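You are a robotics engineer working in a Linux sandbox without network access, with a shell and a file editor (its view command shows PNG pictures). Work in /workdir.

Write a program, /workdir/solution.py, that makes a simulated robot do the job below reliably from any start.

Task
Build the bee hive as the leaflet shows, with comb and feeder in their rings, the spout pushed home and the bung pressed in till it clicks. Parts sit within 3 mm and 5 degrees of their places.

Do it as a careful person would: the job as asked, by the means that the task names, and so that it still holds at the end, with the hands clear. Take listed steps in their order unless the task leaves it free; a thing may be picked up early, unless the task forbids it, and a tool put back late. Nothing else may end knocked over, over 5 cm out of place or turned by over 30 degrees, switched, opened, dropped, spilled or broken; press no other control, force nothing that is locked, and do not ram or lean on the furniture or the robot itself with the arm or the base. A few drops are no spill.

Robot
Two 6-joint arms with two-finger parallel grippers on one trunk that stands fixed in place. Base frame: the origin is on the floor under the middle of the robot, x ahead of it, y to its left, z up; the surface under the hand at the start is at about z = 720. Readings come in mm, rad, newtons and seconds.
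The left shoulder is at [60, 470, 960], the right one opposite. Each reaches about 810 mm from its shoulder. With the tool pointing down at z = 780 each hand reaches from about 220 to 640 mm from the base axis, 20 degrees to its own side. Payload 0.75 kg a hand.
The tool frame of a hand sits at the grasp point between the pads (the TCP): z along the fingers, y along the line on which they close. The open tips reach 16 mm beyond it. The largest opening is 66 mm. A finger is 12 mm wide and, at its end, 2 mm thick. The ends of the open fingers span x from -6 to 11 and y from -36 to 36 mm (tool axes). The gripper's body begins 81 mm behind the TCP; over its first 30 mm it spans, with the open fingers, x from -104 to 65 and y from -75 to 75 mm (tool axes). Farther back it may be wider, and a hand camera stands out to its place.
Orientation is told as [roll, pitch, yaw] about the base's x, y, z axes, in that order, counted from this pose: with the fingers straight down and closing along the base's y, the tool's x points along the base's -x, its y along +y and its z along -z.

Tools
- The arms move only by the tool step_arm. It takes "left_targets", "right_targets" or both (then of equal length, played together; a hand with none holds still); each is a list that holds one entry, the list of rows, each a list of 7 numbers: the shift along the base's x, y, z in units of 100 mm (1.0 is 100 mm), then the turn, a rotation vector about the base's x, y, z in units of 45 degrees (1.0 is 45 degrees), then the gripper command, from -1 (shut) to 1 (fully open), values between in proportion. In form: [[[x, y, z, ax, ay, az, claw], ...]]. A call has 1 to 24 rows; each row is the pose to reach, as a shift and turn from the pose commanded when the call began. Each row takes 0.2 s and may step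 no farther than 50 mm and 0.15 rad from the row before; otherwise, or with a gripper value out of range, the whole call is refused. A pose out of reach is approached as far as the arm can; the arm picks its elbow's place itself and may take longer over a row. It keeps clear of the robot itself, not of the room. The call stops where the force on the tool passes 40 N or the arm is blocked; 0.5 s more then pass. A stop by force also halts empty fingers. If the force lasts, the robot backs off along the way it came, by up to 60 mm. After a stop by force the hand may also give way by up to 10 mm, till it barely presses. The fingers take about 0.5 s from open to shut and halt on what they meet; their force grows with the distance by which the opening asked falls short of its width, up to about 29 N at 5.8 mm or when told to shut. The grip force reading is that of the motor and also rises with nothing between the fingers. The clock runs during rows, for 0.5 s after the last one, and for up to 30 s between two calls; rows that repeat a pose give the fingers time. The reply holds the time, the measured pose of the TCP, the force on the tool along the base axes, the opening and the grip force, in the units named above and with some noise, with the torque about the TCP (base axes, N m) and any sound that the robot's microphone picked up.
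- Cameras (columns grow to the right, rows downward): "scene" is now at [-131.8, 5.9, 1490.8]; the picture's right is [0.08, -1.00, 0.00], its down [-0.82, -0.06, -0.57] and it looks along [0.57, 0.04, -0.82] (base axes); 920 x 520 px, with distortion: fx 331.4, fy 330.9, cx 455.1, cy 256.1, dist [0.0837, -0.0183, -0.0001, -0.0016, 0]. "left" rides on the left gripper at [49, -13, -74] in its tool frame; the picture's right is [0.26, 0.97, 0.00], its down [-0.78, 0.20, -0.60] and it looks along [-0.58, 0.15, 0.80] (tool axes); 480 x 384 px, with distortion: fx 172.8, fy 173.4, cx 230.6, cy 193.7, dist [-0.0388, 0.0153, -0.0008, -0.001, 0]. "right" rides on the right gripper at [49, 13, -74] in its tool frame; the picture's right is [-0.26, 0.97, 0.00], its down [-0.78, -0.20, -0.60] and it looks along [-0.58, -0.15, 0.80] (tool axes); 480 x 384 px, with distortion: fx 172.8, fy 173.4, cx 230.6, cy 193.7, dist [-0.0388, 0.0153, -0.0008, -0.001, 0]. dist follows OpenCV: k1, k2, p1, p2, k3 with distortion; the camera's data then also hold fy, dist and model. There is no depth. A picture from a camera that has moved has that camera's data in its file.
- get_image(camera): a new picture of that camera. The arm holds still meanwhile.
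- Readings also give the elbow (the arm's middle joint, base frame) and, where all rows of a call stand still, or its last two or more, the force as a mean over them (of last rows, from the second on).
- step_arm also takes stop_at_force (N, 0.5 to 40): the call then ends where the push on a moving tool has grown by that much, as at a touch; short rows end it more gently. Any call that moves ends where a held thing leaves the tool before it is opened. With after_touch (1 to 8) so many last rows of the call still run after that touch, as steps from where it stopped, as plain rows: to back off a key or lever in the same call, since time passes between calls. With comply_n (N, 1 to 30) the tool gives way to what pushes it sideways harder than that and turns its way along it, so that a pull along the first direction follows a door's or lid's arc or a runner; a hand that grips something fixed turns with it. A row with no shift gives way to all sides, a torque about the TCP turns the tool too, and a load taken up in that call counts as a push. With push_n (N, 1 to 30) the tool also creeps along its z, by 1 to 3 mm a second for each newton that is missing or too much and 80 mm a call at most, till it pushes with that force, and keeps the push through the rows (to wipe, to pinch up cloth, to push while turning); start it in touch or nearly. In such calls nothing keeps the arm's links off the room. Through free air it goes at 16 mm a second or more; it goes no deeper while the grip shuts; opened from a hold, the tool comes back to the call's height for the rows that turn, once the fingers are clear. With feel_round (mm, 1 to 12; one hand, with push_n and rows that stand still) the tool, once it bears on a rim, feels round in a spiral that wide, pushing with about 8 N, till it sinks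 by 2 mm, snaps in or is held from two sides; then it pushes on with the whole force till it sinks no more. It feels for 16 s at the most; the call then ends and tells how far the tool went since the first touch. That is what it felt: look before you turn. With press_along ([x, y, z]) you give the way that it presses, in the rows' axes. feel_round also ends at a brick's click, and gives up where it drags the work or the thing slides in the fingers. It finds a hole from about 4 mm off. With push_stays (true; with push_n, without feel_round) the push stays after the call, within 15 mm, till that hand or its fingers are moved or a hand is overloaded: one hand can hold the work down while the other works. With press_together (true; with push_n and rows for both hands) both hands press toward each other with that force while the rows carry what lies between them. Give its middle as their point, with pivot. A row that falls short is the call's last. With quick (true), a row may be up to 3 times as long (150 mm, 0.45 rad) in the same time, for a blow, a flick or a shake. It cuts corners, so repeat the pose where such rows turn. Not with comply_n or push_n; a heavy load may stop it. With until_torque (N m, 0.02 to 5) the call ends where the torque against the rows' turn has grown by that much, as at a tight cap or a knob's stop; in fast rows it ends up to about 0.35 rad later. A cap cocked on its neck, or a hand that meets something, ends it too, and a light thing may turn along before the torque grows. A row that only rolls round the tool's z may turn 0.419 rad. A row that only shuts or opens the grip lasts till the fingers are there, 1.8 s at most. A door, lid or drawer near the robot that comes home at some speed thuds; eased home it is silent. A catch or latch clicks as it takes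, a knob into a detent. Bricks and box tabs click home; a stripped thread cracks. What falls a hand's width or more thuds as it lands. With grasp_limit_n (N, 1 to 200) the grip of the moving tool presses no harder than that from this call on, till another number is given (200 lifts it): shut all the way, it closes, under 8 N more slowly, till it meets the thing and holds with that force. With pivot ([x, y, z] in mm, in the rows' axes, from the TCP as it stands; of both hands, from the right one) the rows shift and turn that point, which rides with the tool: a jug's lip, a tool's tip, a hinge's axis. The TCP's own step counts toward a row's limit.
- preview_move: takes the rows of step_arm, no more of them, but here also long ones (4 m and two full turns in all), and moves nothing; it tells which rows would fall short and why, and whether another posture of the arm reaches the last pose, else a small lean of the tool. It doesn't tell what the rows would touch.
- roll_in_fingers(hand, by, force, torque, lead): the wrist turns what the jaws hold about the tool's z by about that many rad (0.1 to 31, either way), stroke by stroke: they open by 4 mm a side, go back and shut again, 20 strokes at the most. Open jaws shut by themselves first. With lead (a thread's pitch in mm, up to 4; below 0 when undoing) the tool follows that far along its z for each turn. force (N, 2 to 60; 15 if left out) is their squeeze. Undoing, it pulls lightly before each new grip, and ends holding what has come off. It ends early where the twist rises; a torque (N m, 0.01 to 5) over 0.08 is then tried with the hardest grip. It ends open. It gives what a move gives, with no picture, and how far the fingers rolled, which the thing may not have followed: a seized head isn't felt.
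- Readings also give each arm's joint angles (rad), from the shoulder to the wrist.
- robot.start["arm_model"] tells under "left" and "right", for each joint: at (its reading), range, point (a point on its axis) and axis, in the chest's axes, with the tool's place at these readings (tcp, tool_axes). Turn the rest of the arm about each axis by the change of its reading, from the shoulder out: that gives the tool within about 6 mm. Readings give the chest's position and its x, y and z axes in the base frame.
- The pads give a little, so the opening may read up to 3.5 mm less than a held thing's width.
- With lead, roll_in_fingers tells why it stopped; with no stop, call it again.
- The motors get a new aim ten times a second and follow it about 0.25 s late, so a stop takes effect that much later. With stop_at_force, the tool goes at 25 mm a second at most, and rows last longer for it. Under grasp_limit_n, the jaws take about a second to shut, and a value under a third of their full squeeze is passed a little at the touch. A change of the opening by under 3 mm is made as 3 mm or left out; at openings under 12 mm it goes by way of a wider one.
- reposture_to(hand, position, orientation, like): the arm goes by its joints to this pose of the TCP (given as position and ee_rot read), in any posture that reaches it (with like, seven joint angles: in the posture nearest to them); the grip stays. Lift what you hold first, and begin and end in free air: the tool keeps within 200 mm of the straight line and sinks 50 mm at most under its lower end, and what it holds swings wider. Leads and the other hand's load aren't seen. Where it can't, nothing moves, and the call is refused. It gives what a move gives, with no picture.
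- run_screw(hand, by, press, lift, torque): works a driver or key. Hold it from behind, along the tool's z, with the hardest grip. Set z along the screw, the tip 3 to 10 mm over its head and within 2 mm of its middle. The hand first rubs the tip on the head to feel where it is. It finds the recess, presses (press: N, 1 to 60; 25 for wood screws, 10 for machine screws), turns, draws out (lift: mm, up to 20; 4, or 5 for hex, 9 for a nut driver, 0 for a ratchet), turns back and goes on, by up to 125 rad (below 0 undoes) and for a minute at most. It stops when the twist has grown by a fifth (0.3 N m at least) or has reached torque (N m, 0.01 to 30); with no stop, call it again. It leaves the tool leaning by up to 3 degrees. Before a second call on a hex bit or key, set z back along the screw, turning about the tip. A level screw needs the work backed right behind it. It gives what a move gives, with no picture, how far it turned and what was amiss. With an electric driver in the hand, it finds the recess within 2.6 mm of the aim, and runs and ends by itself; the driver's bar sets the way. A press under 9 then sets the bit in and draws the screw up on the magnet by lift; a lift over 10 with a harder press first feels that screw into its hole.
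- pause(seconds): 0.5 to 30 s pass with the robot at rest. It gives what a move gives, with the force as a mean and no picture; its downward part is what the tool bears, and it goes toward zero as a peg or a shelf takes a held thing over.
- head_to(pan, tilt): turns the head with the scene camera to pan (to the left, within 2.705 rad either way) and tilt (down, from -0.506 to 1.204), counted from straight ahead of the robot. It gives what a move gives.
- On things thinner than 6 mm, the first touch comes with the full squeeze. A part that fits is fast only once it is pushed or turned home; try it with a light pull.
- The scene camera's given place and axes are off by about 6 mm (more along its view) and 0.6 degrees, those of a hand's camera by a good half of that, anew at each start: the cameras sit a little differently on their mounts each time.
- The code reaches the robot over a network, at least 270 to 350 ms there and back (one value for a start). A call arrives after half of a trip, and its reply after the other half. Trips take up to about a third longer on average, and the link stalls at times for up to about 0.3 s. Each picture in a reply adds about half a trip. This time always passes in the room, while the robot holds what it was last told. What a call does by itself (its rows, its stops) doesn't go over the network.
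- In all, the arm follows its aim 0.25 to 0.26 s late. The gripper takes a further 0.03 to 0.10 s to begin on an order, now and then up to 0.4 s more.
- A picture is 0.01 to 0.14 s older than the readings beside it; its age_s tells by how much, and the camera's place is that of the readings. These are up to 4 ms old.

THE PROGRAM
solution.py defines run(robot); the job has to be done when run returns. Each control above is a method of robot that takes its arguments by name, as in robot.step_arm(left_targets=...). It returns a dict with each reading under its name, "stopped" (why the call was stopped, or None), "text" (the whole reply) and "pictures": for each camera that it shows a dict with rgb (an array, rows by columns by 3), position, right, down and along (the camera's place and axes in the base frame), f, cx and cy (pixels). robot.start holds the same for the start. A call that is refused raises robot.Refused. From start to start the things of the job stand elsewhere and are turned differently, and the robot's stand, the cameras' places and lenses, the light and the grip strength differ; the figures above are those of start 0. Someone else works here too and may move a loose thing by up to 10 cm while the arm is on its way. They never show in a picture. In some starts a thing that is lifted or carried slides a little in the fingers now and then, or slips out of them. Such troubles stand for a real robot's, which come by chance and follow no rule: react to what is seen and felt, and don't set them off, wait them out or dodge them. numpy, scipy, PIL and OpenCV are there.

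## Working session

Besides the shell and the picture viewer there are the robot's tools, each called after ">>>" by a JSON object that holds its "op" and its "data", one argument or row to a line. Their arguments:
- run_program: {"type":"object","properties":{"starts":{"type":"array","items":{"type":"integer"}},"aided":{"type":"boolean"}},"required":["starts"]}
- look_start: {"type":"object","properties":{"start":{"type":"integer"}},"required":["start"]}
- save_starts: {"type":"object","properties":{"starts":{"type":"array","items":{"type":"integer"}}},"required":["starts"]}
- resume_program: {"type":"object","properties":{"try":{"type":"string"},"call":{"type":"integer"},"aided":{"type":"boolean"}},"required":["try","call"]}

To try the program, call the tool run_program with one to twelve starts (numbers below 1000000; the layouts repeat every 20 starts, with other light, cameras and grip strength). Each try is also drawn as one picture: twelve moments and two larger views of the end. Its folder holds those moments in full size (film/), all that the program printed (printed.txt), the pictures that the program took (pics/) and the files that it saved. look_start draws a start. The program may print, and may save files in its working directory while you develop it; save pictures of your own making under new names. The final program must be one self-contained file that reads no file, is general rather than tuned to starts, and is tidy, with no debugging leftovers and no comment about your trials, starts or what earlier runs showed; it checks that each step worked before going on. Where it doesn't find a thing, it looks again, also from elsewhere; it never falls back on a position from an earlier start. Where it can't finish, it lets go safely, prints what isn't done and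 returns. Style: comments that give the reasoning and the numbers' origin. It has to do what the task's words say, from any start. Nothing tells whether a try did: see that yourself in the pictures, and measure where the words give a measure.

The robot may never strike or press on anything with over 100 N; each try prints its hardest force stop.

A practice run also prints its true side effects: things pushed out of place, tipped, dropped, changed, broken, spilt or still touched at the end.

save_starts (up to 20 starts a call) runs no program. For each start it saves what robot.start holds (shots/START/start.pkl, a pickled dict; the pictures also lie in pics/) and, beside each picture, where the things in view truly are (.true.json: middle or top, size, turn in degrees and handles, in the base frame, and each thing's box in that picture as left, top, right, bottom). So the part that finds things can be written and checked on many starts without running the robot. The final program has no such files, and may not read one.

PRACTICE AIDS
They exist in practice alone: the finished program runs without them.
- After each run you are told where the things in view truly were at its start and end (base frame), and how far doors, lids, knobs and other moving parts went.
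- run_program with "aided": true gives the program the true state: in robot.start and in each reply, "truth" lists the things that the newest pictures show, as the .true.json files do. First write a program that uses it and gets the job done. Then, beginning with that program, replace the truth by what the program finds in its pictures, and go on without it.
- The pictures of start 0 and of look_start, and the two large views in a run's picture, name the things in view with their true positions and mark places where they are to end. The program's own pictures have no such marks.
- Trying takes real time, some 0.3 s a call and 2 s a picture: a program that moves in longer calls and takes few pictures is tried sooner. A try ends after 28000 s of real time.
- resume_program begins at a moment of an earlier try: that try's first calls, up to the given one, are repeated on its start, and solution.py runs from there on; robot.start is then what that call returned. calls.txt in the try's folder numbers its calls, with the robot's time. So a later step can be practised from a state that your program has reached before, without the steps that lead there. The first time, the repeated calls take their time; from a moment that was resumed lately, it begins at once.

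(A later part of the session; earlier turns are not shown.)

View /workdir/start0/pics/000_scene.png

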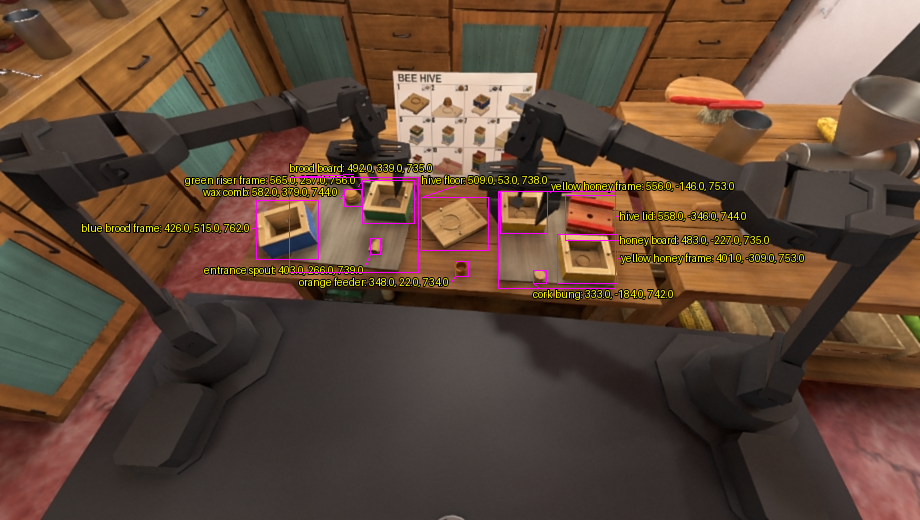

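```bash
cd /workdir; cat dev/e3.py dev/g3.py dev/p6.py; cat shots/0/pics/000_scene.true.json | head -c 3500; ls shots/0/pics runs/008_start7 runs/008_start7/pics | head -100
```

```text
from vis0 import *
from show import *
from g2 import frame
from scipy.optimize import least_squares
np.set_printoptions(precision=2,suppress=True,linewidth=170)
pg=dict(px=53.5,pr=4,ph=11,pt=2.4,i=44.5)
P={'gree':dict(h=45,b=5,cr=30,**pg),'yell':dict(h=40,b=5,rr=22,ri=19.5,rh=3,sl=34.5,**pg)}
L=load('007'); XN={'left':T_of(rot([-0.544,-0.4188,1.2636]),[48.6,-12.9,-74.3]),'right':T_of(rot([-0.4481,-0.582,1.7587]),[48.6,12.9,-74.3])}
cal={}
for h in SH:
    S=[]
    for e in L:
        if isinstance(e['tag'],str) or e['cam']!=h: continue
        n,c,yaw=e['tag']; par=P[n[:4]]; v=View(e['pic']); W=T_of(Rz(yaw),(c[0],c[1],728)); T=inv(v.T)@W
        E,B=frame(par,inv(T)[:3,3]); T,sc=coarse(v,T,E,B); T=refine(v,T,E,B)[0]; E,B=frame(par,inv(T)[:3,3]); T,inl,rms=refine(v,T,E,B,(3,2,1.5,1.5))
        Tc=v.T@inv(XN[h]); a=e['after']; s=e['state']
        pm=(np.array(a[h+'_position'])+s[h+'_position'])/2
        S.append(dict(T=T,W=W,cam=ik(h,Tc[:3,3],Tc[:3,:3]),tcp=ik(h,pm,R_of(a[h+'_ee_rot'])),mix=ik(h,pm,Tc[:3,:3]),joint=q6(a,h),e=e))
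    print(h,'fk(joints)-tcp',np.std([fk(h,d['joint'])[0]-d['e']['after'][h+'_position'] for d in S],0),'fk(joints)-cam',np.std([fk(h,d['joint'])[0]-fk(h,d['cam'])[0] for d in S],0))
    for src in ('cam','tcp','mix','joint'):
        def res(x):
            r=[]
            for d in S:
                p,R=fk(h,d[src]+x[:6]/57.3); C=T_of(R,p)@XN[h]@T_of(rot(x[9:12]/57.3),x[6:9]); W=d['W']@T_of(Rz(x[14]),[x[12],x[13],0]); Tp=C@d['T']
                r.append(np.r_[Tp[:3,3]-W[:3,3],np.degrees(rotvec(Tp[:3,:3]@W[:3,:3].T))])
            return np.array(r)
        pri=np.r_[[.3]*3,[.1]*3,[.1]*3,[1]*3,[1]*3]
        x=least_squares(lambda x:np.r_[res(x).ravel(),x*pri],np.zeros(15),loss='soft_l1').x
        print(h,src,np.sqrt((res(x)**2).mean(0)),x)
        if src=='cam': cal[h]=x
pickle.dump(cal,open('cal007.pkl','wb'))
def tool(h,st): 
    p,R=fk(h,ik(h,np.array(st[h+'_position']),R_of(st[h+'_ee_rot']))+cal[h][:6]/57.3); return T_of(R,p)
def cam(h,st): x=cal[h]; return tool(h,st)@XN[h]@T_of(rot(x[9:12]/57.3),x[6:9])
ims=[]
for e in L:
    if e['tag'] in ('grip -90 1 8','grip -90 -1 8','grip 0 1 8','grip 90 1 8'):
        v=View(e['pic']); v.img=255*(v.img/255)**.5; T=inv(cam('right',e['after']))@tool('left',e['after'])
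        side='grip 0' in e['tag']; ax=(1,0,0) if side else (0,1,0); eye=inv(T)[:3,3]; print(e['tag'],eye)
        o=(0,33*np.sign(eye[1]),-55) if side else (0,0,-55); s=3
        im=ortho(v,T,o,ax,(0,0,-1),110 if side else 90,85,s); w=110 if side else 90
        for a in range(-100,101,20):
            cv2.line(im,((a+w)*s,0),((a+w)*s,2000),(0,255,255) if a==0 else (90,160,90)); cv2.putText(im,str(a),((a+w)*s,12),0,.4,(255,255,0))
        for z in range(-140,31,20):
            cv2.line(im,(0,(z+140)*s),(2000,(z+140)*s),(0,255,255) if z==0 else (90,160,90)); cv2.putText(im,str(z),(0,(z+140)*s),0,.4,(255,255,0))
        ims.append(im)
grid(ims,2)
from vis0 import *
from show import *
from g2 import frame
from scipy.optimize import least_squares
np.set_printoptions(precision=2,suppress=True,linewidth=170)
pg=dict(px=53.5,pr=4,ph=11,pt=2.4,i=44.5)
P={'gree':dict(h=45,b=5,cr=30,**pg),'yell':dict(h=40,b=5,rr=22,ri=19.5,rh=3,sl=34.5,**pg)}
XN={'left':T_of(rot([-0.544,-0.4188,1.2636]),[48.6,-12.9,-74.3]),'right':T_of(rot([-0.4481,-0.582,1.7587]),[48.6,12.9,-74.3])}
cal=pickle.load(open('cal007.pkl','rb')); L=load('008'); V=[]
for i,e in enumerate(L):
    v=View(e['pic']); h=e['cam']
    if h!='scene':
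        Tc=v.T@inv(XN[h]); x=cal[h]; q=ik(h,Tc[:3,3],Tc[:3,:3]); q=q6(e['state'],h) if q is None else q
        p,R=fk(h,q+x[:6]/57.3); v.T=T_of(R,p)@XN[h]@T_of(rot(x[9:12]/57.3),x[6:9])
    v.tag=e['tag']; v.cam=h; V.append(v)
def gridim(v,W,o,ax,ay,wx,wy,s,step=5,gam=.8):
    img=v.img; v.img=255*(img/255)**gam; im=ortho(v,inv(v.T)@W,o,ax,ay,wx,wy,s); v.img=img; ov=im.copy()
    for a in range(-200,201,step):
        c=(0,255,255) if a==0 else (200,255,200)
        cv2.line(ov,(int((a+wx)*s),0),(int((a+wx)*s),2000),c); cv2.line(ov,(0,int((wy-a)*s)),(2000,int((wy-a)*s)),c)
    im=cv2.addWeighted(im,.75,ov,.25,0)
    for a in range(-200,201,2*step): cv2.putText(im,str(a),(int((a+wx)*s),10),0,.35,(255,255,0)); cv2.putText(im,str(a),(0,int((wy-a)*s)),0,.35,(255,255,0))
    return im
if __name__=='__main__':
    print([(i,v.tag) for i,v in enumerate(V) if isinstance(v.tag,str)])
    ims=[]
    for i,v in enumerate(V):
        if v.tag in('spout','comb','feeder','bung'):
            c={'spout':(414,150,739),'comb':(603,289,744),'feeder':(345,-194,742),'bung':(310,-392,734)}[v.tag]
            d=unit(v.T[:3,3]-c); ax=unit(np.cross([0,0,1],d)); im=gridim(v,np.eye(4),c,ax,np.cross(d,ax),32,32,5.5)
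            cv2.putText(im,'%d el%.0f d%.0f'%(i,np.degrees(np.arcsin(d[2])),np.linalg.norm(v.T[:3,3]-c)),(100,340),0,.5,(255,255,255)); ims.append(im)
    grid(ims,5)
def run(robot):
    b = Bot(robot); rng=np.random.default_rng(3); T=truth_of(robot.start)
    PT=([0,36,16],[0,-36,16],[65,75,-81],[65,-75,-81],[-104,75,-81],[-104,-75,-81])
    def snap(h,tag):
        b.last=robot.pause(seconds=.5); b.snap(h,tag)
    def look(h,tag,c,dist,az,el,zmin,pix=(0,-.45)):
        for d in (dist,dist+25,dist+50,dist+90):
            v=b.view(h,c,d,az,el,zmin=zmin,pix=pix)
            if v is not None:
                p,R=v; up=p+[0,0,50]
                if ik(h,up,R) is not None: b.goto(h,up,R,zs=830); b.line(h,p,R,hold=1); snap(h,tag); b.line(h,up,R)
                else: b.goto(h,p,R,zs=830,hold=1); snap(h,tag)
                return
        print('no view',tag,az,el)
    b.goto('left',[300,450,1050],R0); b.goto('right',[300,-450,1050],R0)
    for h,n,k in (('left','green riser frame',0),('right','yellow honey frame',1)):
        t=T[n][k]; c=np.array(t['centre']); m=0
        while m<8:
            v=b.view(h,c,rng.uniform(140,190),rng.uniform(-180,180),rng.uniform(35,90),pix=(rng.uniform(-.2,.2),-.45),zmin=815)
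            if v is None: continue
            R=rot(unit(c-v[0]-v[1]@b.cam[h][0])*rng.uniform(-1,1))@v[1]; p=v[0]+v[1]@b.cam[h][0]-R@b.cam[h][0]; q=ik(h,p,R)
            if q is None or q[2]<.45 or q[4]<.3 or abs(q[3])>1.3 or abs(q[5])>2.8 or q[4]>2.05: continue
            if min((p+R@x)[2] for x in PT)<815: continue
            b.goto(h,p,R,zs=840,hold=1); snap(h,(t['name'],t['centre'],t['yaw'])); m+=1
        if h=='left':
            c=T['entrance spout'][0]['centre']
            for az,el in ((0,88),(0,25),(90,25),(45,30),(20,55)): look(h,'spout',c,115,az,el,760,pix=(0,-.2))
            c=T['wax comb'][0]['centre']
            for az,el in ((0,88),(-60,35),(-80,25)): look(h,'comb',c,125,az,el,765,pix=(0,-.2))
            t=T['blue brood frame'][0]; n_=Rz(t['yaw'])@np.array([0,-1,0]); az=t['yaw']+90
            for a,el in ((0,25),(35,35),(-35,35)): look(h,'blue',np.array(t['centre'])+62*n_,150,az+a,el,770)
            c=T['hive floor'][0]['centre']
            for az,el in ((-45,25),(0,20),(-20,70)): look(h,'floor',c,190,az,el,795)
            look(h,'rim',[640,120,735],200,-20,60,815)
        else:
            c=T['orange feeder'][0]['centre']
            for az,el in ((0,88),(0,30),(60,35),(20,55)): look(h,'feeder',c,120,az,el,785,pix=(0,-.2))
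            c=T['cork bung'][0]['centre']
            for az,el in ((0,88),(0,15),(90,20),(45,30)): look(h,'bung',c,115,az,el,750,pix=(0,-.2))
            c=T['hive lid'][0]['centre']
            for az,el in ((0,88),(0,45),(80,30),(100,45),(-60,55)): look(h,'lid',c,160,az,el,795)
            c=T['hive floor'][0]['centre']
            for az,el in ((45,30),(10,25)): look(h,'floor',c,200,az,el,795)
        b.goto(h,[300,450 if h=='left' else -450,1050],R0)
    robot.head_to(pan=0,tilt=.85); b.snap('scene','scene')
    b.save()
{"time_s": 0.0, "things": [{"name": "hive floor", "centre": [509.0, 53.0, 738.0], "size": [125.0, 155.0, 37.0], "yaw": 38.0, "tilt": 0, "foot_top_z": [720.0, 757.0], "box": [421, 197, 488, 250]}, {"name": "wax comb", "centre": [582.0, 379.0, 744.0], "size": [50.0, 50.0, 32.0], "yaw": 74.0, "tilt": 0, "foot_top_z": [728.0, 760.0], "box": [344, 189, 361, 206]}, {"name": "blue brood frame", "centre": [426.0, 515.0, 762.0], "size": [125.0, 125.0, 71.0], "yaw": 117.0, "tilt": 4, "foot_top_z": [720.0, 804.0], "box": [256, 200, 318, 259]}, {"name": "entrance spout", "centre": [403.0, 266.0, 739.0], "size": [22.0, 22.0, 44.0], "yaw": -92.0, "tilt": 90, "foot_top_z": [728.0, 750.0], "box": [370, 238, 380, 254]}, {"name": "green riser frame", "centre": [565.0, 257.0, 756.0], "size": [125.0, 125.0, 56.0], "yaw": -92.0, "tilt": 0, "foot_top_z": [728.0, 784.0], "box": [362, 180, 414, 223]}, {"name": "yellow honey frame", "centre": [556.0, -146.0, 753.0], "size": [125.0, 125.0, 51.0], "yaw": -89.0, "tilt": 0, "foot_top_z": [728.0, 779.0], "box": [500, 191, 547, 233]}, {"name": "yellow honey frame", "centre": [401.0, -309.0, 753.0], "size": [125.0, 125.0, 51.0], "yaw": -89.0, "tilt": 0, "foot_top_z": [728.0, 779.0], "box": [557, 234, 617, 283]}, {"name": "orange feeder",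 "centre": [348.0, 22.0, 734.0], "size": [35.0, 35.0, 28.0], "yaw": -127.0, "tilt": 0, "foot_top_z": [720.0, 748.0], "box": [455, 261, 468, 276]}, {"name": "hive lid", "centre": [558.0, -346.0, 744.0], "size": [125.0, 125.0, 32.0], "yaw": -101.0, "tilt": 0, "foot_top_z": [728.0, 760.0], "box": [565, 195, 615, 240]}, {"name": "cork bung", "centre": [333.0, -184.0, 742.0], "size": [28.0, 28.0, 28.0], "yaw": -111.0, "tilt": 0, "foot_top_z": [728.0, 756.0], "box": [533, 270, 546, 283]}, {"name": "brood board", "centre": [492.0, 339.0, 735.0], "size": [300.0, 310.0, 30.0], "yaw": -92.0, "tilt": 0, "foot_top_z": [720.0, 750.0], "box": [289, 177, 418, 272]}, {"name": "honey board", "centre": [483.0, -227.0, 735.0], "size": [300.0, 310.0, 30.0], "yaw": -89.0, "tilt": 0, "foot_top_z": [720.0, 750.0], "box": [498, 191, 615, 288]}]}runs/008_start7:
calls.txt
film
film.png
log.pkl
pics
printed.txt
solution.py

runs/008_start7/pics:
000_left.json
000_left.png
000_right.json
000_right.png
000_scene.json
000_scene.png
006_left.json
006_left.png
010_left.json
010_left.png
015_left.json
015_left.png
019_left.json
019_left.png
024_left.json
024_left.png
028_left.json
028_left.png
033_left.json
033_left.png
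037_left.json
037_left.png
042_left.json
042_left.png
048_left.json
048_left.png
054_left.json
054_left.png
060_left.json
060_left.png
066_left.json
066_left.png
072_left.json
072_left.png
078_left.json
078_left.png
084_left.json
084_left.png
090_left.json
090_left.png
096_left.json
096_left.png
102_left.json
102_left.png
108_left.json
108_left.png
113_left.json
113_left.png
117_left.json
117_left.png
123_right.json
123_right.png
127_right.json
127_right.png
130_right.json
130_right.png
134_right.json
134_right.png
139_right.json
139_right.png
142_right.json
142_right.png
145_right.json
145_right.png
149_right.json
149_right.png
153_right.json
153_right.png
159_right.json
159_right.png
165_right.json
165_right.png
170_right.json
170_right.png
176_right.json
176_right.png
182_right.json
182_right.png
189_right.json
189_right.png
194_right.json
194_right.png
200_right.json
200_right.png
205_right.json
205_right.png
211_right.json
211_right.png
216_right.json
216_right.png
```

```bash
cd /workdir/dev; cat g2.py | head -30; cat > m1.py <<'E'
from vis0 import *
from show import *
import json
ims=[]
for s in range(0,12):
    st=pickle.load(open(f'../shots/{s}/start.pkl','rb')); v=View(st['pictures']['scene'])
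    T={t['name']:t for t in json.load(open(f'../shots/{s}/pics/000_scene.true.json'))['things']}
    c=(np.array(T['brood board']['centre'])+T['honey board']['centre'])/2
    ims.append(ortho(v,inv(v.T),(c[0]+10,c[1],740),(0,-1,0),(1,0,0),540,230,.6))
grid(ims,2)
for s in range(20):
    T={t['name']:t for t in json.load(open(f'../shots/{s}/pics/000_scene.true.json'))['things']}
    print(s,*[f"{k[:6]} {T[k]['centre'][0]:.0f},{T[k]['centre'][1]:.0f},{T[k]['yaw']:.0f}" for k in ('brood board','honey board','hive floor','green riser frame','orange feeder','cork bung','entrance spout') if k in T],sep=' | ')
E
python3 m1.py
```

```text
from vis0 import *
from show import *
from scipy.optimize import least_squares
np.set_printoptions(precision=2,suppress=True,linewidth=150)
L=load('004')
def vis_cyl_edges(c,r,z0,z1,eye,n=3):
    d=eye[:2]-np.array(c); D=np.linalg.norm(d)
    if D<r*1.5: return np.zeros((0,6))
    a=np.arctan2(d[1],d[0]); b=np.arccos(r/D)
    return np.array([[c[0]+r*np.cos(a+s*b),c[1]+r*np.sin(a+s*b),z,0,0,1] for s in(-1,1) for z in np.linspace(z0,z1,n)])
def walls(i,h): return [((-62.5,-62.5,0),(-i,62.5,h)),((i,-62.5,0),(62.5,62.5,h)),((-62.5,-62.5,0),(62.5,-i,h)),((-62.5,i,0),(62.5,62.5,h))]
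def R4(a,b,z,n=20):
    c=np.array([(-a,-b,z),(a,-b,z),(a,b,z),(-a,b,z)],float); t=(np.arange(n)+.5)/n
    return np.vstack([np.c_[c[i]+t[:,None]*(c[(i+1)%4]-c[i]),np.tile(unit(c[(i+1)%4]-c[i]),(n,1))] for i in range(4)])
def bundle(views,Ts,model,par,free,rngs=(4,3,2,2,1.5,1.5,1.5)):
    for rng in rngs:
        obs=[]
        for v,T in zip(views,Ts):
            eye=inv(T)[:3,3]; E,B=model(par,eye); m=~hidden(E[:,:3],eye,B); uv,n=normals(v,T,E[m]); off,w=measure(v,uv,n,rng)
            obs.append((m,uv+off[:,None]*n,n,np.sqrt(w),eye))
        def un(x):
            p=dict(par); p.update({k:par[k]+x[i] for i,k in enumerate(free)}); x=x[len(free):].reshape(-1,6)
            return p,[T@T_of(rot(d[3:]/60),d[:3]) for T,d in zip(Ts,x)]
        def f(x):
            p,TT=un(x)
            return np.concatenate([((v.px(xf(T,model(p,eye)[0][m,:3]))-q)*n).sum(1)*w for v,T,(m,q,n,w,eye) in zip(views,TT,obs)]+[x*.02])
        r=least_squares(f,np.zeros(len(free)+6*len(Ts)),loss='cauchy',f_scale=.15*rng,max_nfev=8,diff_step=None)
        par,Ts=un(r.x)
    print({k:round(float(par[k]),2) for k in free},'inl',(np.abs(r.fun)<.5).mean().round(2))
    return par,Ts
0 | brood  492,339,-92 | honey  483,-227,-89 | hive f 509,53,38 | green  565,257,-92 | orange 348,22,-127 | cork b 333,-184,-111 | entran 403,266,-92
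1 | brood  468,221,-91 | honey  488,-315,-92 | hive f 513,-39,-90 | green  513,139,154 | orange 648,-96,117 | cork b 393,-95,-122 | entran 379,148,-91
2 | brood  497,265,-97 | honey  485,-320,-85 | hive f 477,-47,-110 | green  562,177,-97 | orange 612,-112,-74 | cork b 393,-237,-70 | entran 402,201,-97
3 | brood  486,266,-90 | honey  491,-307,-90 | hive f 496,-38,-20 | green  561,186,-90 | orange 499,-491,-118 | cork b 375,-82,140 | entran 399,191,-90
4 | brood  451,244,-95 | honey  440,-374,-90 | hive f 413,-52,79 | green  477,137,-94 | orange 370,-172,-176 | cork b 279,-101,81 | entran 357,177,-95
5 | brood  484,308,-87 | honey  493,-222,-90 | hive f 498,43,75 | green  538,264,149 | orange 352,-78,75 | cork b 342,-177,103 | entran 401,228,-87
6 | brood  496,251,-89 | honey  479,-336,-94 | hive f 534,-64,-77 | green  572,172,-89 | orange 346,-280,-75 | cork b 386,-98,-8 | entran 410,174,-89
7 | brood  497,230,-87 | honey  495,-315,-90 | hive f 507,-41,29 | green  576,154,-87 | orange 345,-194,92 | cork b 310,-392,-150 | entran 414,150,-87
8 | brood  488,211,-99 | honey  499,-415,-88 | hive f 511,-92,154 | green  553,141,161 | orange 678,-165,82 | cork b 329,-109,-179 | entran 390,149,-99
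9 | brood  521,267,-91 | honey  502,-299,-93 | hive f 552,-4,-58 | green  595,186,-91 | orange 347,-87,172 | cork b 491,-156,168 | entran 433,192,-91
10 | brood  487,269,-90 | honey  492,-316,-88 | hive f 489,-2,86 | green  523,153,-180 | orange 326,-67,-73 | cork b 382,-187,116 | entran 400,193,-90
11 | brood  502,244,-85 | honey  494,-320,-88 | hive f 549,-8,87 | green  584,171,-85 | orange 417,-86,120 | cork b 636,-129,94 | entran 422,162,-85
12 | brood  513,194,-91 | honey  487,-403,-90 | hive f 553,-52,-80 | green  587,113,-91 | orange 366,-121,28 | cork b 565,-191,-162 | entran 425,120,-91
13 | brood  449,127,-88 | honey  428,-436,-84 | hive f 413,-176,90 | green  526,50,-88 | orange 389,-382,-119 | cork b 297,-143,76 | entran 364,49,-88
14 | brood  538,332,-91 | honey  545,-265,-90 | hive f 511,12,142 | green  605,221,85 | orange 373,30,90 | cork b 374,86,54 | entran 450,258,-91
15 | brood  505,239,-95 | honey  493,-322,-91 | hive f 487,-39,60 | green  534,182,-71 | orange 368,-225,84 | cork b 343,-134,-167 | entran 413,171,-95
16 | brood  475,331,-95 | honey  505,-175,-92 | hive f 542,76,-97 | green  497,267,84 | orange 415,-164,168 | cork b 306,-128,-55 | entran 382,264,-95
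17 | brood  482,204,-97 | honey  492,-379,-90 | hive f 507,-79,89 | green  494,92,-103 | orange 646,-158,102 | cork b 447,-191,49 | entran 387,139,-97
18 | brood  439,130,-99 | honey  430,-447,-91 | hive f 420,-157,106 | green  475,32,-1 | orange 296,-337,-108 | cork b 581,-207,-175 | entran 341,70,-99
19 | brood  490,258,-93 | honey  495,-315,-90 | hive f 541,11,91 | green  560,174,-93 | orange 423,-94,43 | cork b 588,-97,143 | entran 399,187,-93
```

View /workdir/dev/v.png

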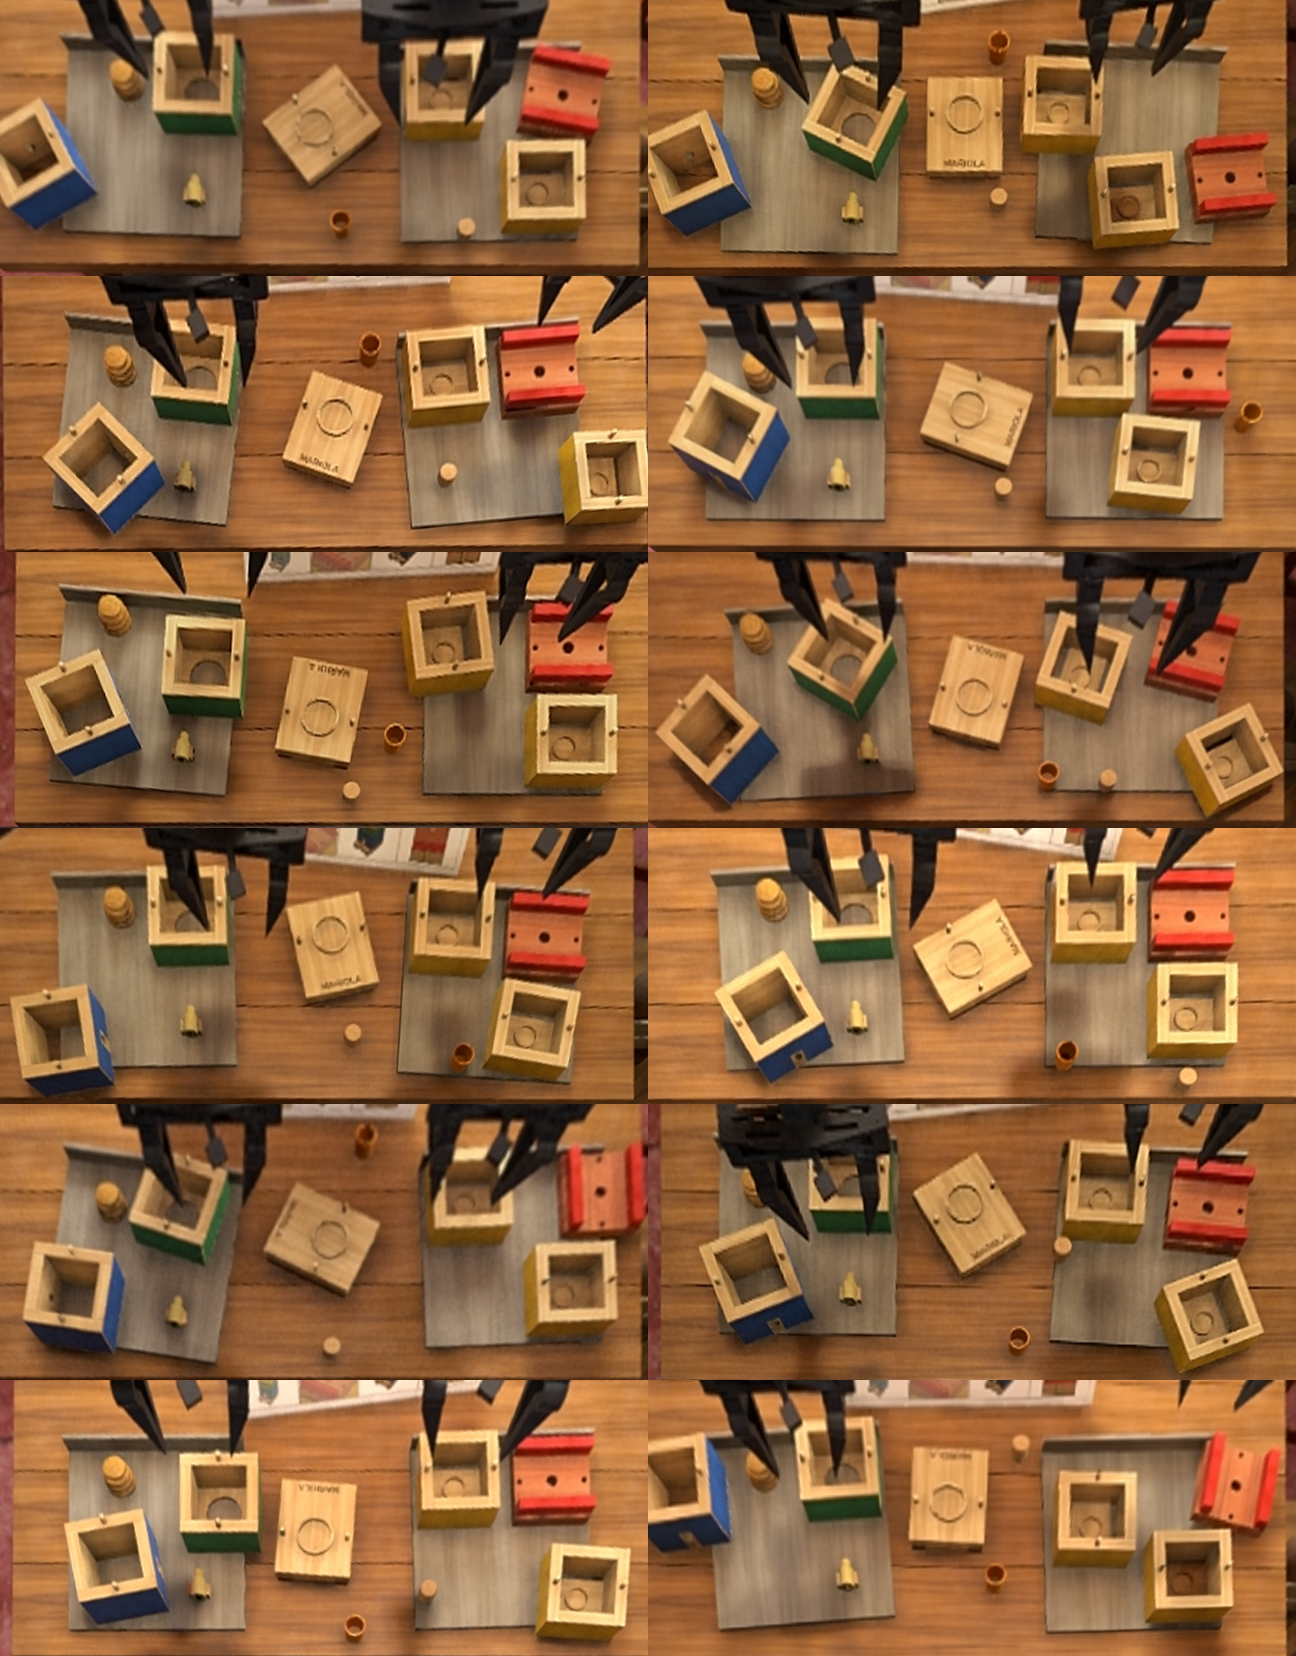

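```bash
cd /workdir/dev; cat > m2.py <<'E'
from g3 import *
Ws=T_of(Rz(3),(414,150,728))
ims=[]
ims.append(gridim(V[10],Ws,(0,-17,0),(1,0,0),(0,0,1),32,26,8,5,.7))
ims.append(gridim(V[9],Ws,(-17,0,0),(0,-1,0),(0,0,1),32,26,8,5,.7))
ims.append(gridim(V[8],Ws,(0,0,10),(1,0,0),(0,1,0),32,26,8,5,.7))
ims.append(gridim(V[11],Ws,(0,-17,0),(1,0,0),(0,0,1),32,26,8,5,.7))
Wd=T_of(Rz(-87),(497,230,728))
ims.append(gridim(V[21],Wd,(120,120,22),(1,0,0),(0,1,0),64,52,4,10))
Wf=T_of(Rz(29),(507,-41,720))
ims.append(gridim(V[19],Wf,(-62.5,0,0),(0,1,0),(0,0,1),85,70,3,10))
grid(ims,3)
E
python3 m2.py
```

```text
(no output)
```

View /workdir/dev/v.png

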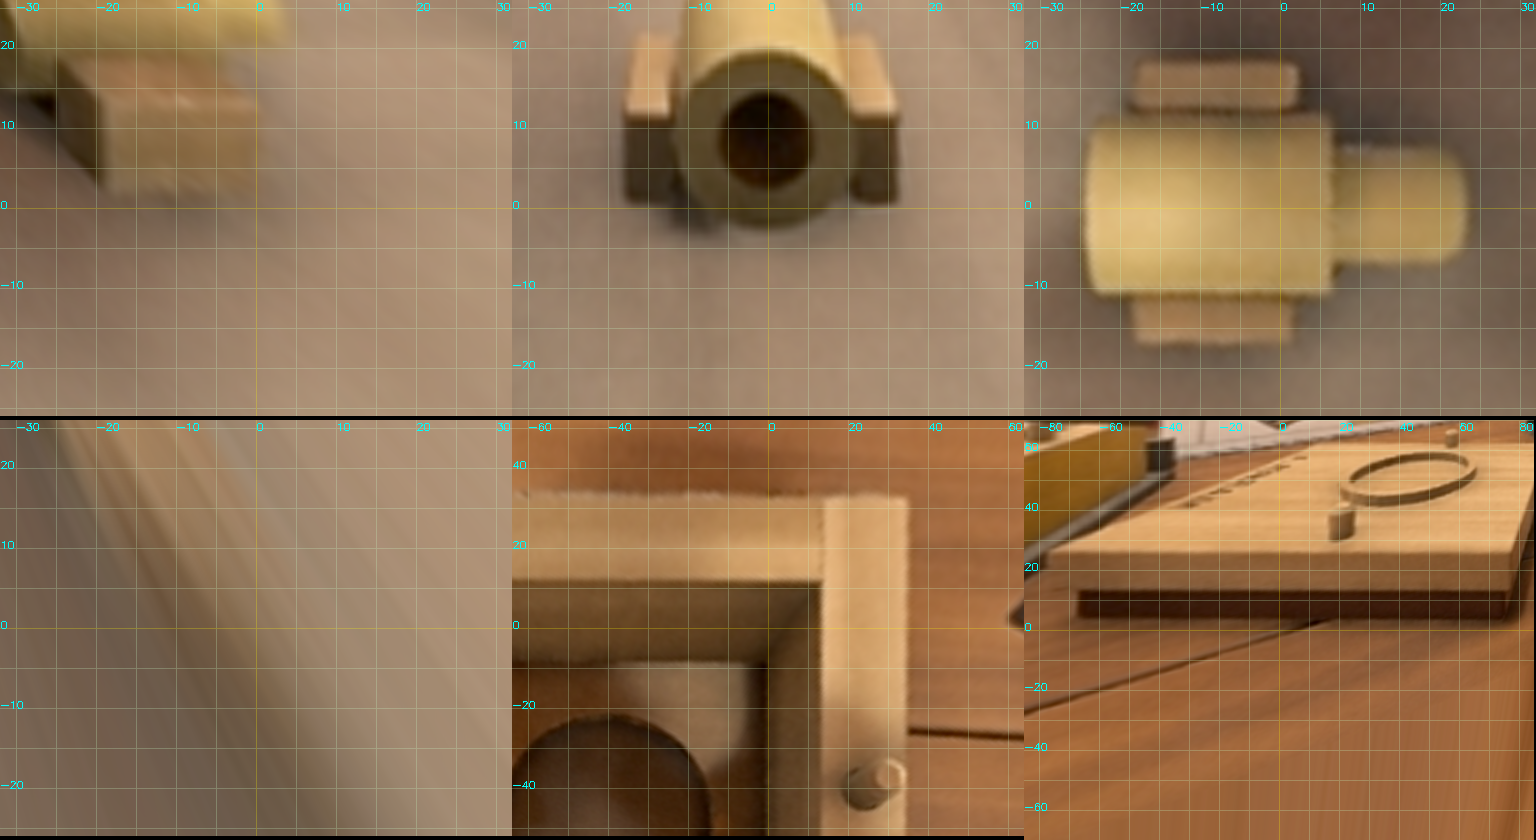

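```bash
cd /workdir/dev; cat > m3.py <<'E'
from g4 import *
from g2 import walls,R4,vis_cyl_edges
def line(a,b,n):
    a=np.array(a,float);b=np.array(b,float);t=(np.arange(n)+.5)/n
    return np.c_[a+t[:,None]*(b-a),np.tile(unit(b-a),(n,1))]
def fr(h,kind):
  def m(p,eye):
    E=[];H=[]
    for k in range(4):
        R=Rz(90*k); face=(R.T@eye)[1]<-62.5; x=62.5-p['a']
        for L,hid in ((line((-x,-62.5,h-p['t']),(x,-62.5,h-p['t']),20),not face),(line((-x,-62.5,p['b']),(x,-62.5,p['b']),20),not face),(line((-x,-62.5,4),(-x,-62.5,h-4),8),not face),(line((x,-62.5,4),(x,-62.5,h-4),8),not face),(line((-60,-62.5,h),(60,-62.5,h),20),face),(line((-42,-p['i'],h),(42,-p['i'],h),16),False)):
            E.append(np.c_[L[:,:3]@R.T,L[:,3:]@R.T]); H.append(np.full(len(L),hid))
    X=[]
    if kind=='blue':
        c=circle((0,0,0),p['hr'],20); X+=[np.c_[c[:,0],0*c[:,0]-62.5,c[:,1]+p['hz'],c[:,3],c[:,5],c[:,4]],line((-8,-62.5,p['pz']),(8,-62.5,p['pz']),5)]+[line((s*p['px'],-62.5,4),(s*p['px'],-62.5,30),6) for s in(-1,1)]
    if kind=='yellow': X+=[circle((0,0,p['rz']),p['ro'],24),circle((0,0,p['rz']),p['ri'],24)]
    if kind=='green': X+=[circle((0,0,p['rz']),p['ro'],24)]
    for s in(-1,1): X+=[sil(p['pr'],h,p['pr'],h+9,eye-[s*53.5,0,0],3)+[s*53.5,0,0,0,0,0]]
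    X=np.vstack(X); E=np.vstack(E+[X]); return E,np.r_[np.concatenate(H),np.zeros(len(X),bool)]|hidden(E[:,:3],eye,walls(44.5,h))
  return m
base=dict(a=1.7,t=1.7,b=1.7,i=44.5,pr=4)
Wb=fit('blue',[15,16,17],fr(60,'blue'),dict(base,hr=7.3,hz=23,pz=32,px=10.5),T_of(Rz(-60),(395,275,728)))
print([(i,v.tag) for i,v in enumerate(V) if not isinstance(v.tag,str)][::8])
Wg=fit('green',range(8),fr(45,'green'),dict(base,rz=5,ro=30),T_of(Rz(-87),(576,154,728)))
t=V[22].tag
Wy=fit('yellow',range(22,30),fr(40,'yellow'),dict(base,rz=8,ro=22,ri=19.5),T_of(Rz(t[2]),(t[1][0],t[1][1],728)))
ims=[gridim(V[i],Wb,(0,-62.5,30),(1,0,0),(0,0,1),70,40,5,5) for i in (15,16)]
ims+=[gridim(V[i],Wy,(0,0,8),(1,0,0),(0,1,0),70,40,5,5) for i in (22,23,24,25)]
grid(ims,2)
import pickle
for s in range(20):
    st=pickle.load(open(f'../shots/{s}/start.pkl','rb'))
    if s==0: print([k for k in st])
    print(st['chest position'] if 'chest position' in st else '',[np.round(fk(h,q6(st,h))[0]-st[h+'_position'],1) for h in SH],end='; ')
E
python3 m3.py
```

```text
blue {'a': 1.25, 't': 1.96, 'b': 0.8, 'i': 44.15, 'pr': 3.8, 'hr': 7.2, 'hz': 22.88, 'pz': 32.42, 'px': 10.59} [395.35 274.7  728.  ] [ 0.35 -0.3   0.24 -0.2  -0.07  0.15  0.2  -0.03  0.15  0.    0.15  0.52]
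[(0, ('green riser frame', [576.0, 154.0, 756.0], -87.0)), (22, ('yellow honey frame', [412.0, -395.0, 753.0], -90.0))]
green {'a': 0.74, 't': 0.57, 'b': -0.33, 'i': 44.53, 'pr': 3.86, 'rz': 5.03, 'ro': 30.03} [575.87 154.06 728.  ] [-0.13  0.06 -0.33 -0.01 -0.09 -0.01  0.29  0.15 -0.04  0.13  0.1  -0.17 -0.02  0.02 -0.15 -0.07 -0.09 -0.26  0.02 -0.05  0.14 -0.05 -0.24  0.11 -0.07  0.14  0.07]
yellow {'a': -0.02, 't': 0.31, 'b': 0.16, 'i': 44.58, 'pr': 4.61, 'rz': 9.16, 'ro': 19.95, 'ri': 19.95} [ 413.91 -394.87  728.  ] [ 1.91  0.13  0.11  0.07  0.17 -0.06  0.1   0.08  0.09 -0.14 -0.16 -0.09  0.07 -0.18 -0.02  0.1   0.06  0.14 -0.04 -0.1   0.03 -0.06  0.35 -0.26 -0.25 -0.03 -0.44]
['stopped', 'text', 't', 'left_position', 'left_ee_rot', 'left_wrist_force', 'left_ft_torque', 'left_opening', 'left_gripper_force', 'left_joint angles', 'left_elbow', 'right_position', 'right_ee_rot', 'right_wrist_force', 'right_ft_torque', 'right_opening', 'right_gripper_force', 'right_joint angles', 'right_elbow', 'chest position', 'chest axes', 'head pan, tilt', 'pictures', 'arm_model']
[0.0, -0.0, 960.0] [array([ 0. , -0.3,  0.2]), array([-0.2,  1.1, -0.3])]; [0.0, 0.0, 960.0] [array([ 0.2, -0.5, -0.3]), array([ 0.6,  0.3, -0. ])]; [-0.1, 0.1, 960.1] [array([-0.2, -0.8, -0.2]), array([ 0.2,  0.3, -0.6])]; [-0.2, 0.0, 960.0] [array([-0.3, -0.4,  0.4]), array([-0.1, -0.1, -0. ])]; [0.0, 0.1, 960.0] [array([ 0.3, -0.4,  0.1]), array([ 0.3,  0.2, -0.2])]; [-0.2, 0.1, 960.0] [array([-0.2, -0.5, -0.6]), array([ 0.3, -0.1,  0.1])]; [0.0, 0.0, 960.0] [array([ 0.6, -0.3, -0.5]), array([ 0.5, -0.1, -0.1])]; [0.0, 0.0, 960.1] [array([ 0. , -0.4, -0.3]), array([ 0.1, -0.1, -0.2])]; [-0.1, 0.2, 960.1] [array([ 0.6, -0.3, -0.7]), array([0.6, 0. , 0.4])]; [-0.0, -0.0, 959.9] [array([-0.1, -0.7, -0.1]),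 array([ 0.1, -0.2, -0.3])]; [0.0, 0.2, 960.0] [array([-0.1, -0.5, -0.1]), array([-0.2,  0.4,  0.4])]; [-0.1, 0.1, 960.0] [array([ 0.8, -0. ,  0.4]), array([ 0.3,  0.1, -0.7])]; [-0.1, -0.2, 960.1] [array([ 0.4, -0.2, -0.4]), array([ 0.3,  0.4, -0.8])]; [0.1, 0.1, 960.1] [array([0.4, 0. , 0. ]), array([-0. ,  0.3, -0.4])]; [0.1, 0.1, 959.9] [array([ 0.3, -0.5,  0.1]), array([-0.2,  0.3, -0.3])]; [-0.2, -0.0, 959.9] [array([-0.1, -0. , -0.2]), array([ 0.1,  0.5, -0. ])]; [0.1, -0.1, 960.0] [array([ 0.3, -0.3,  0.2]), array([ 0.4, -0.1, -0.5])]; [-0.1, -0.0, 960.1] [array([ 0.5, -0.2, -0.1]), array([ 0.1, -0.3, -0.1])]; [-0.0, 0.2, 960.0] [array([ 0.4, -0.3,  0.2]), array([0.2, 0.3, 0.1])]; [-0.0, 0.0, 959.9] [array([ 0.4, -0.4, -0.2]), array([ 0. ,  0.7, -0.5])]; 
```

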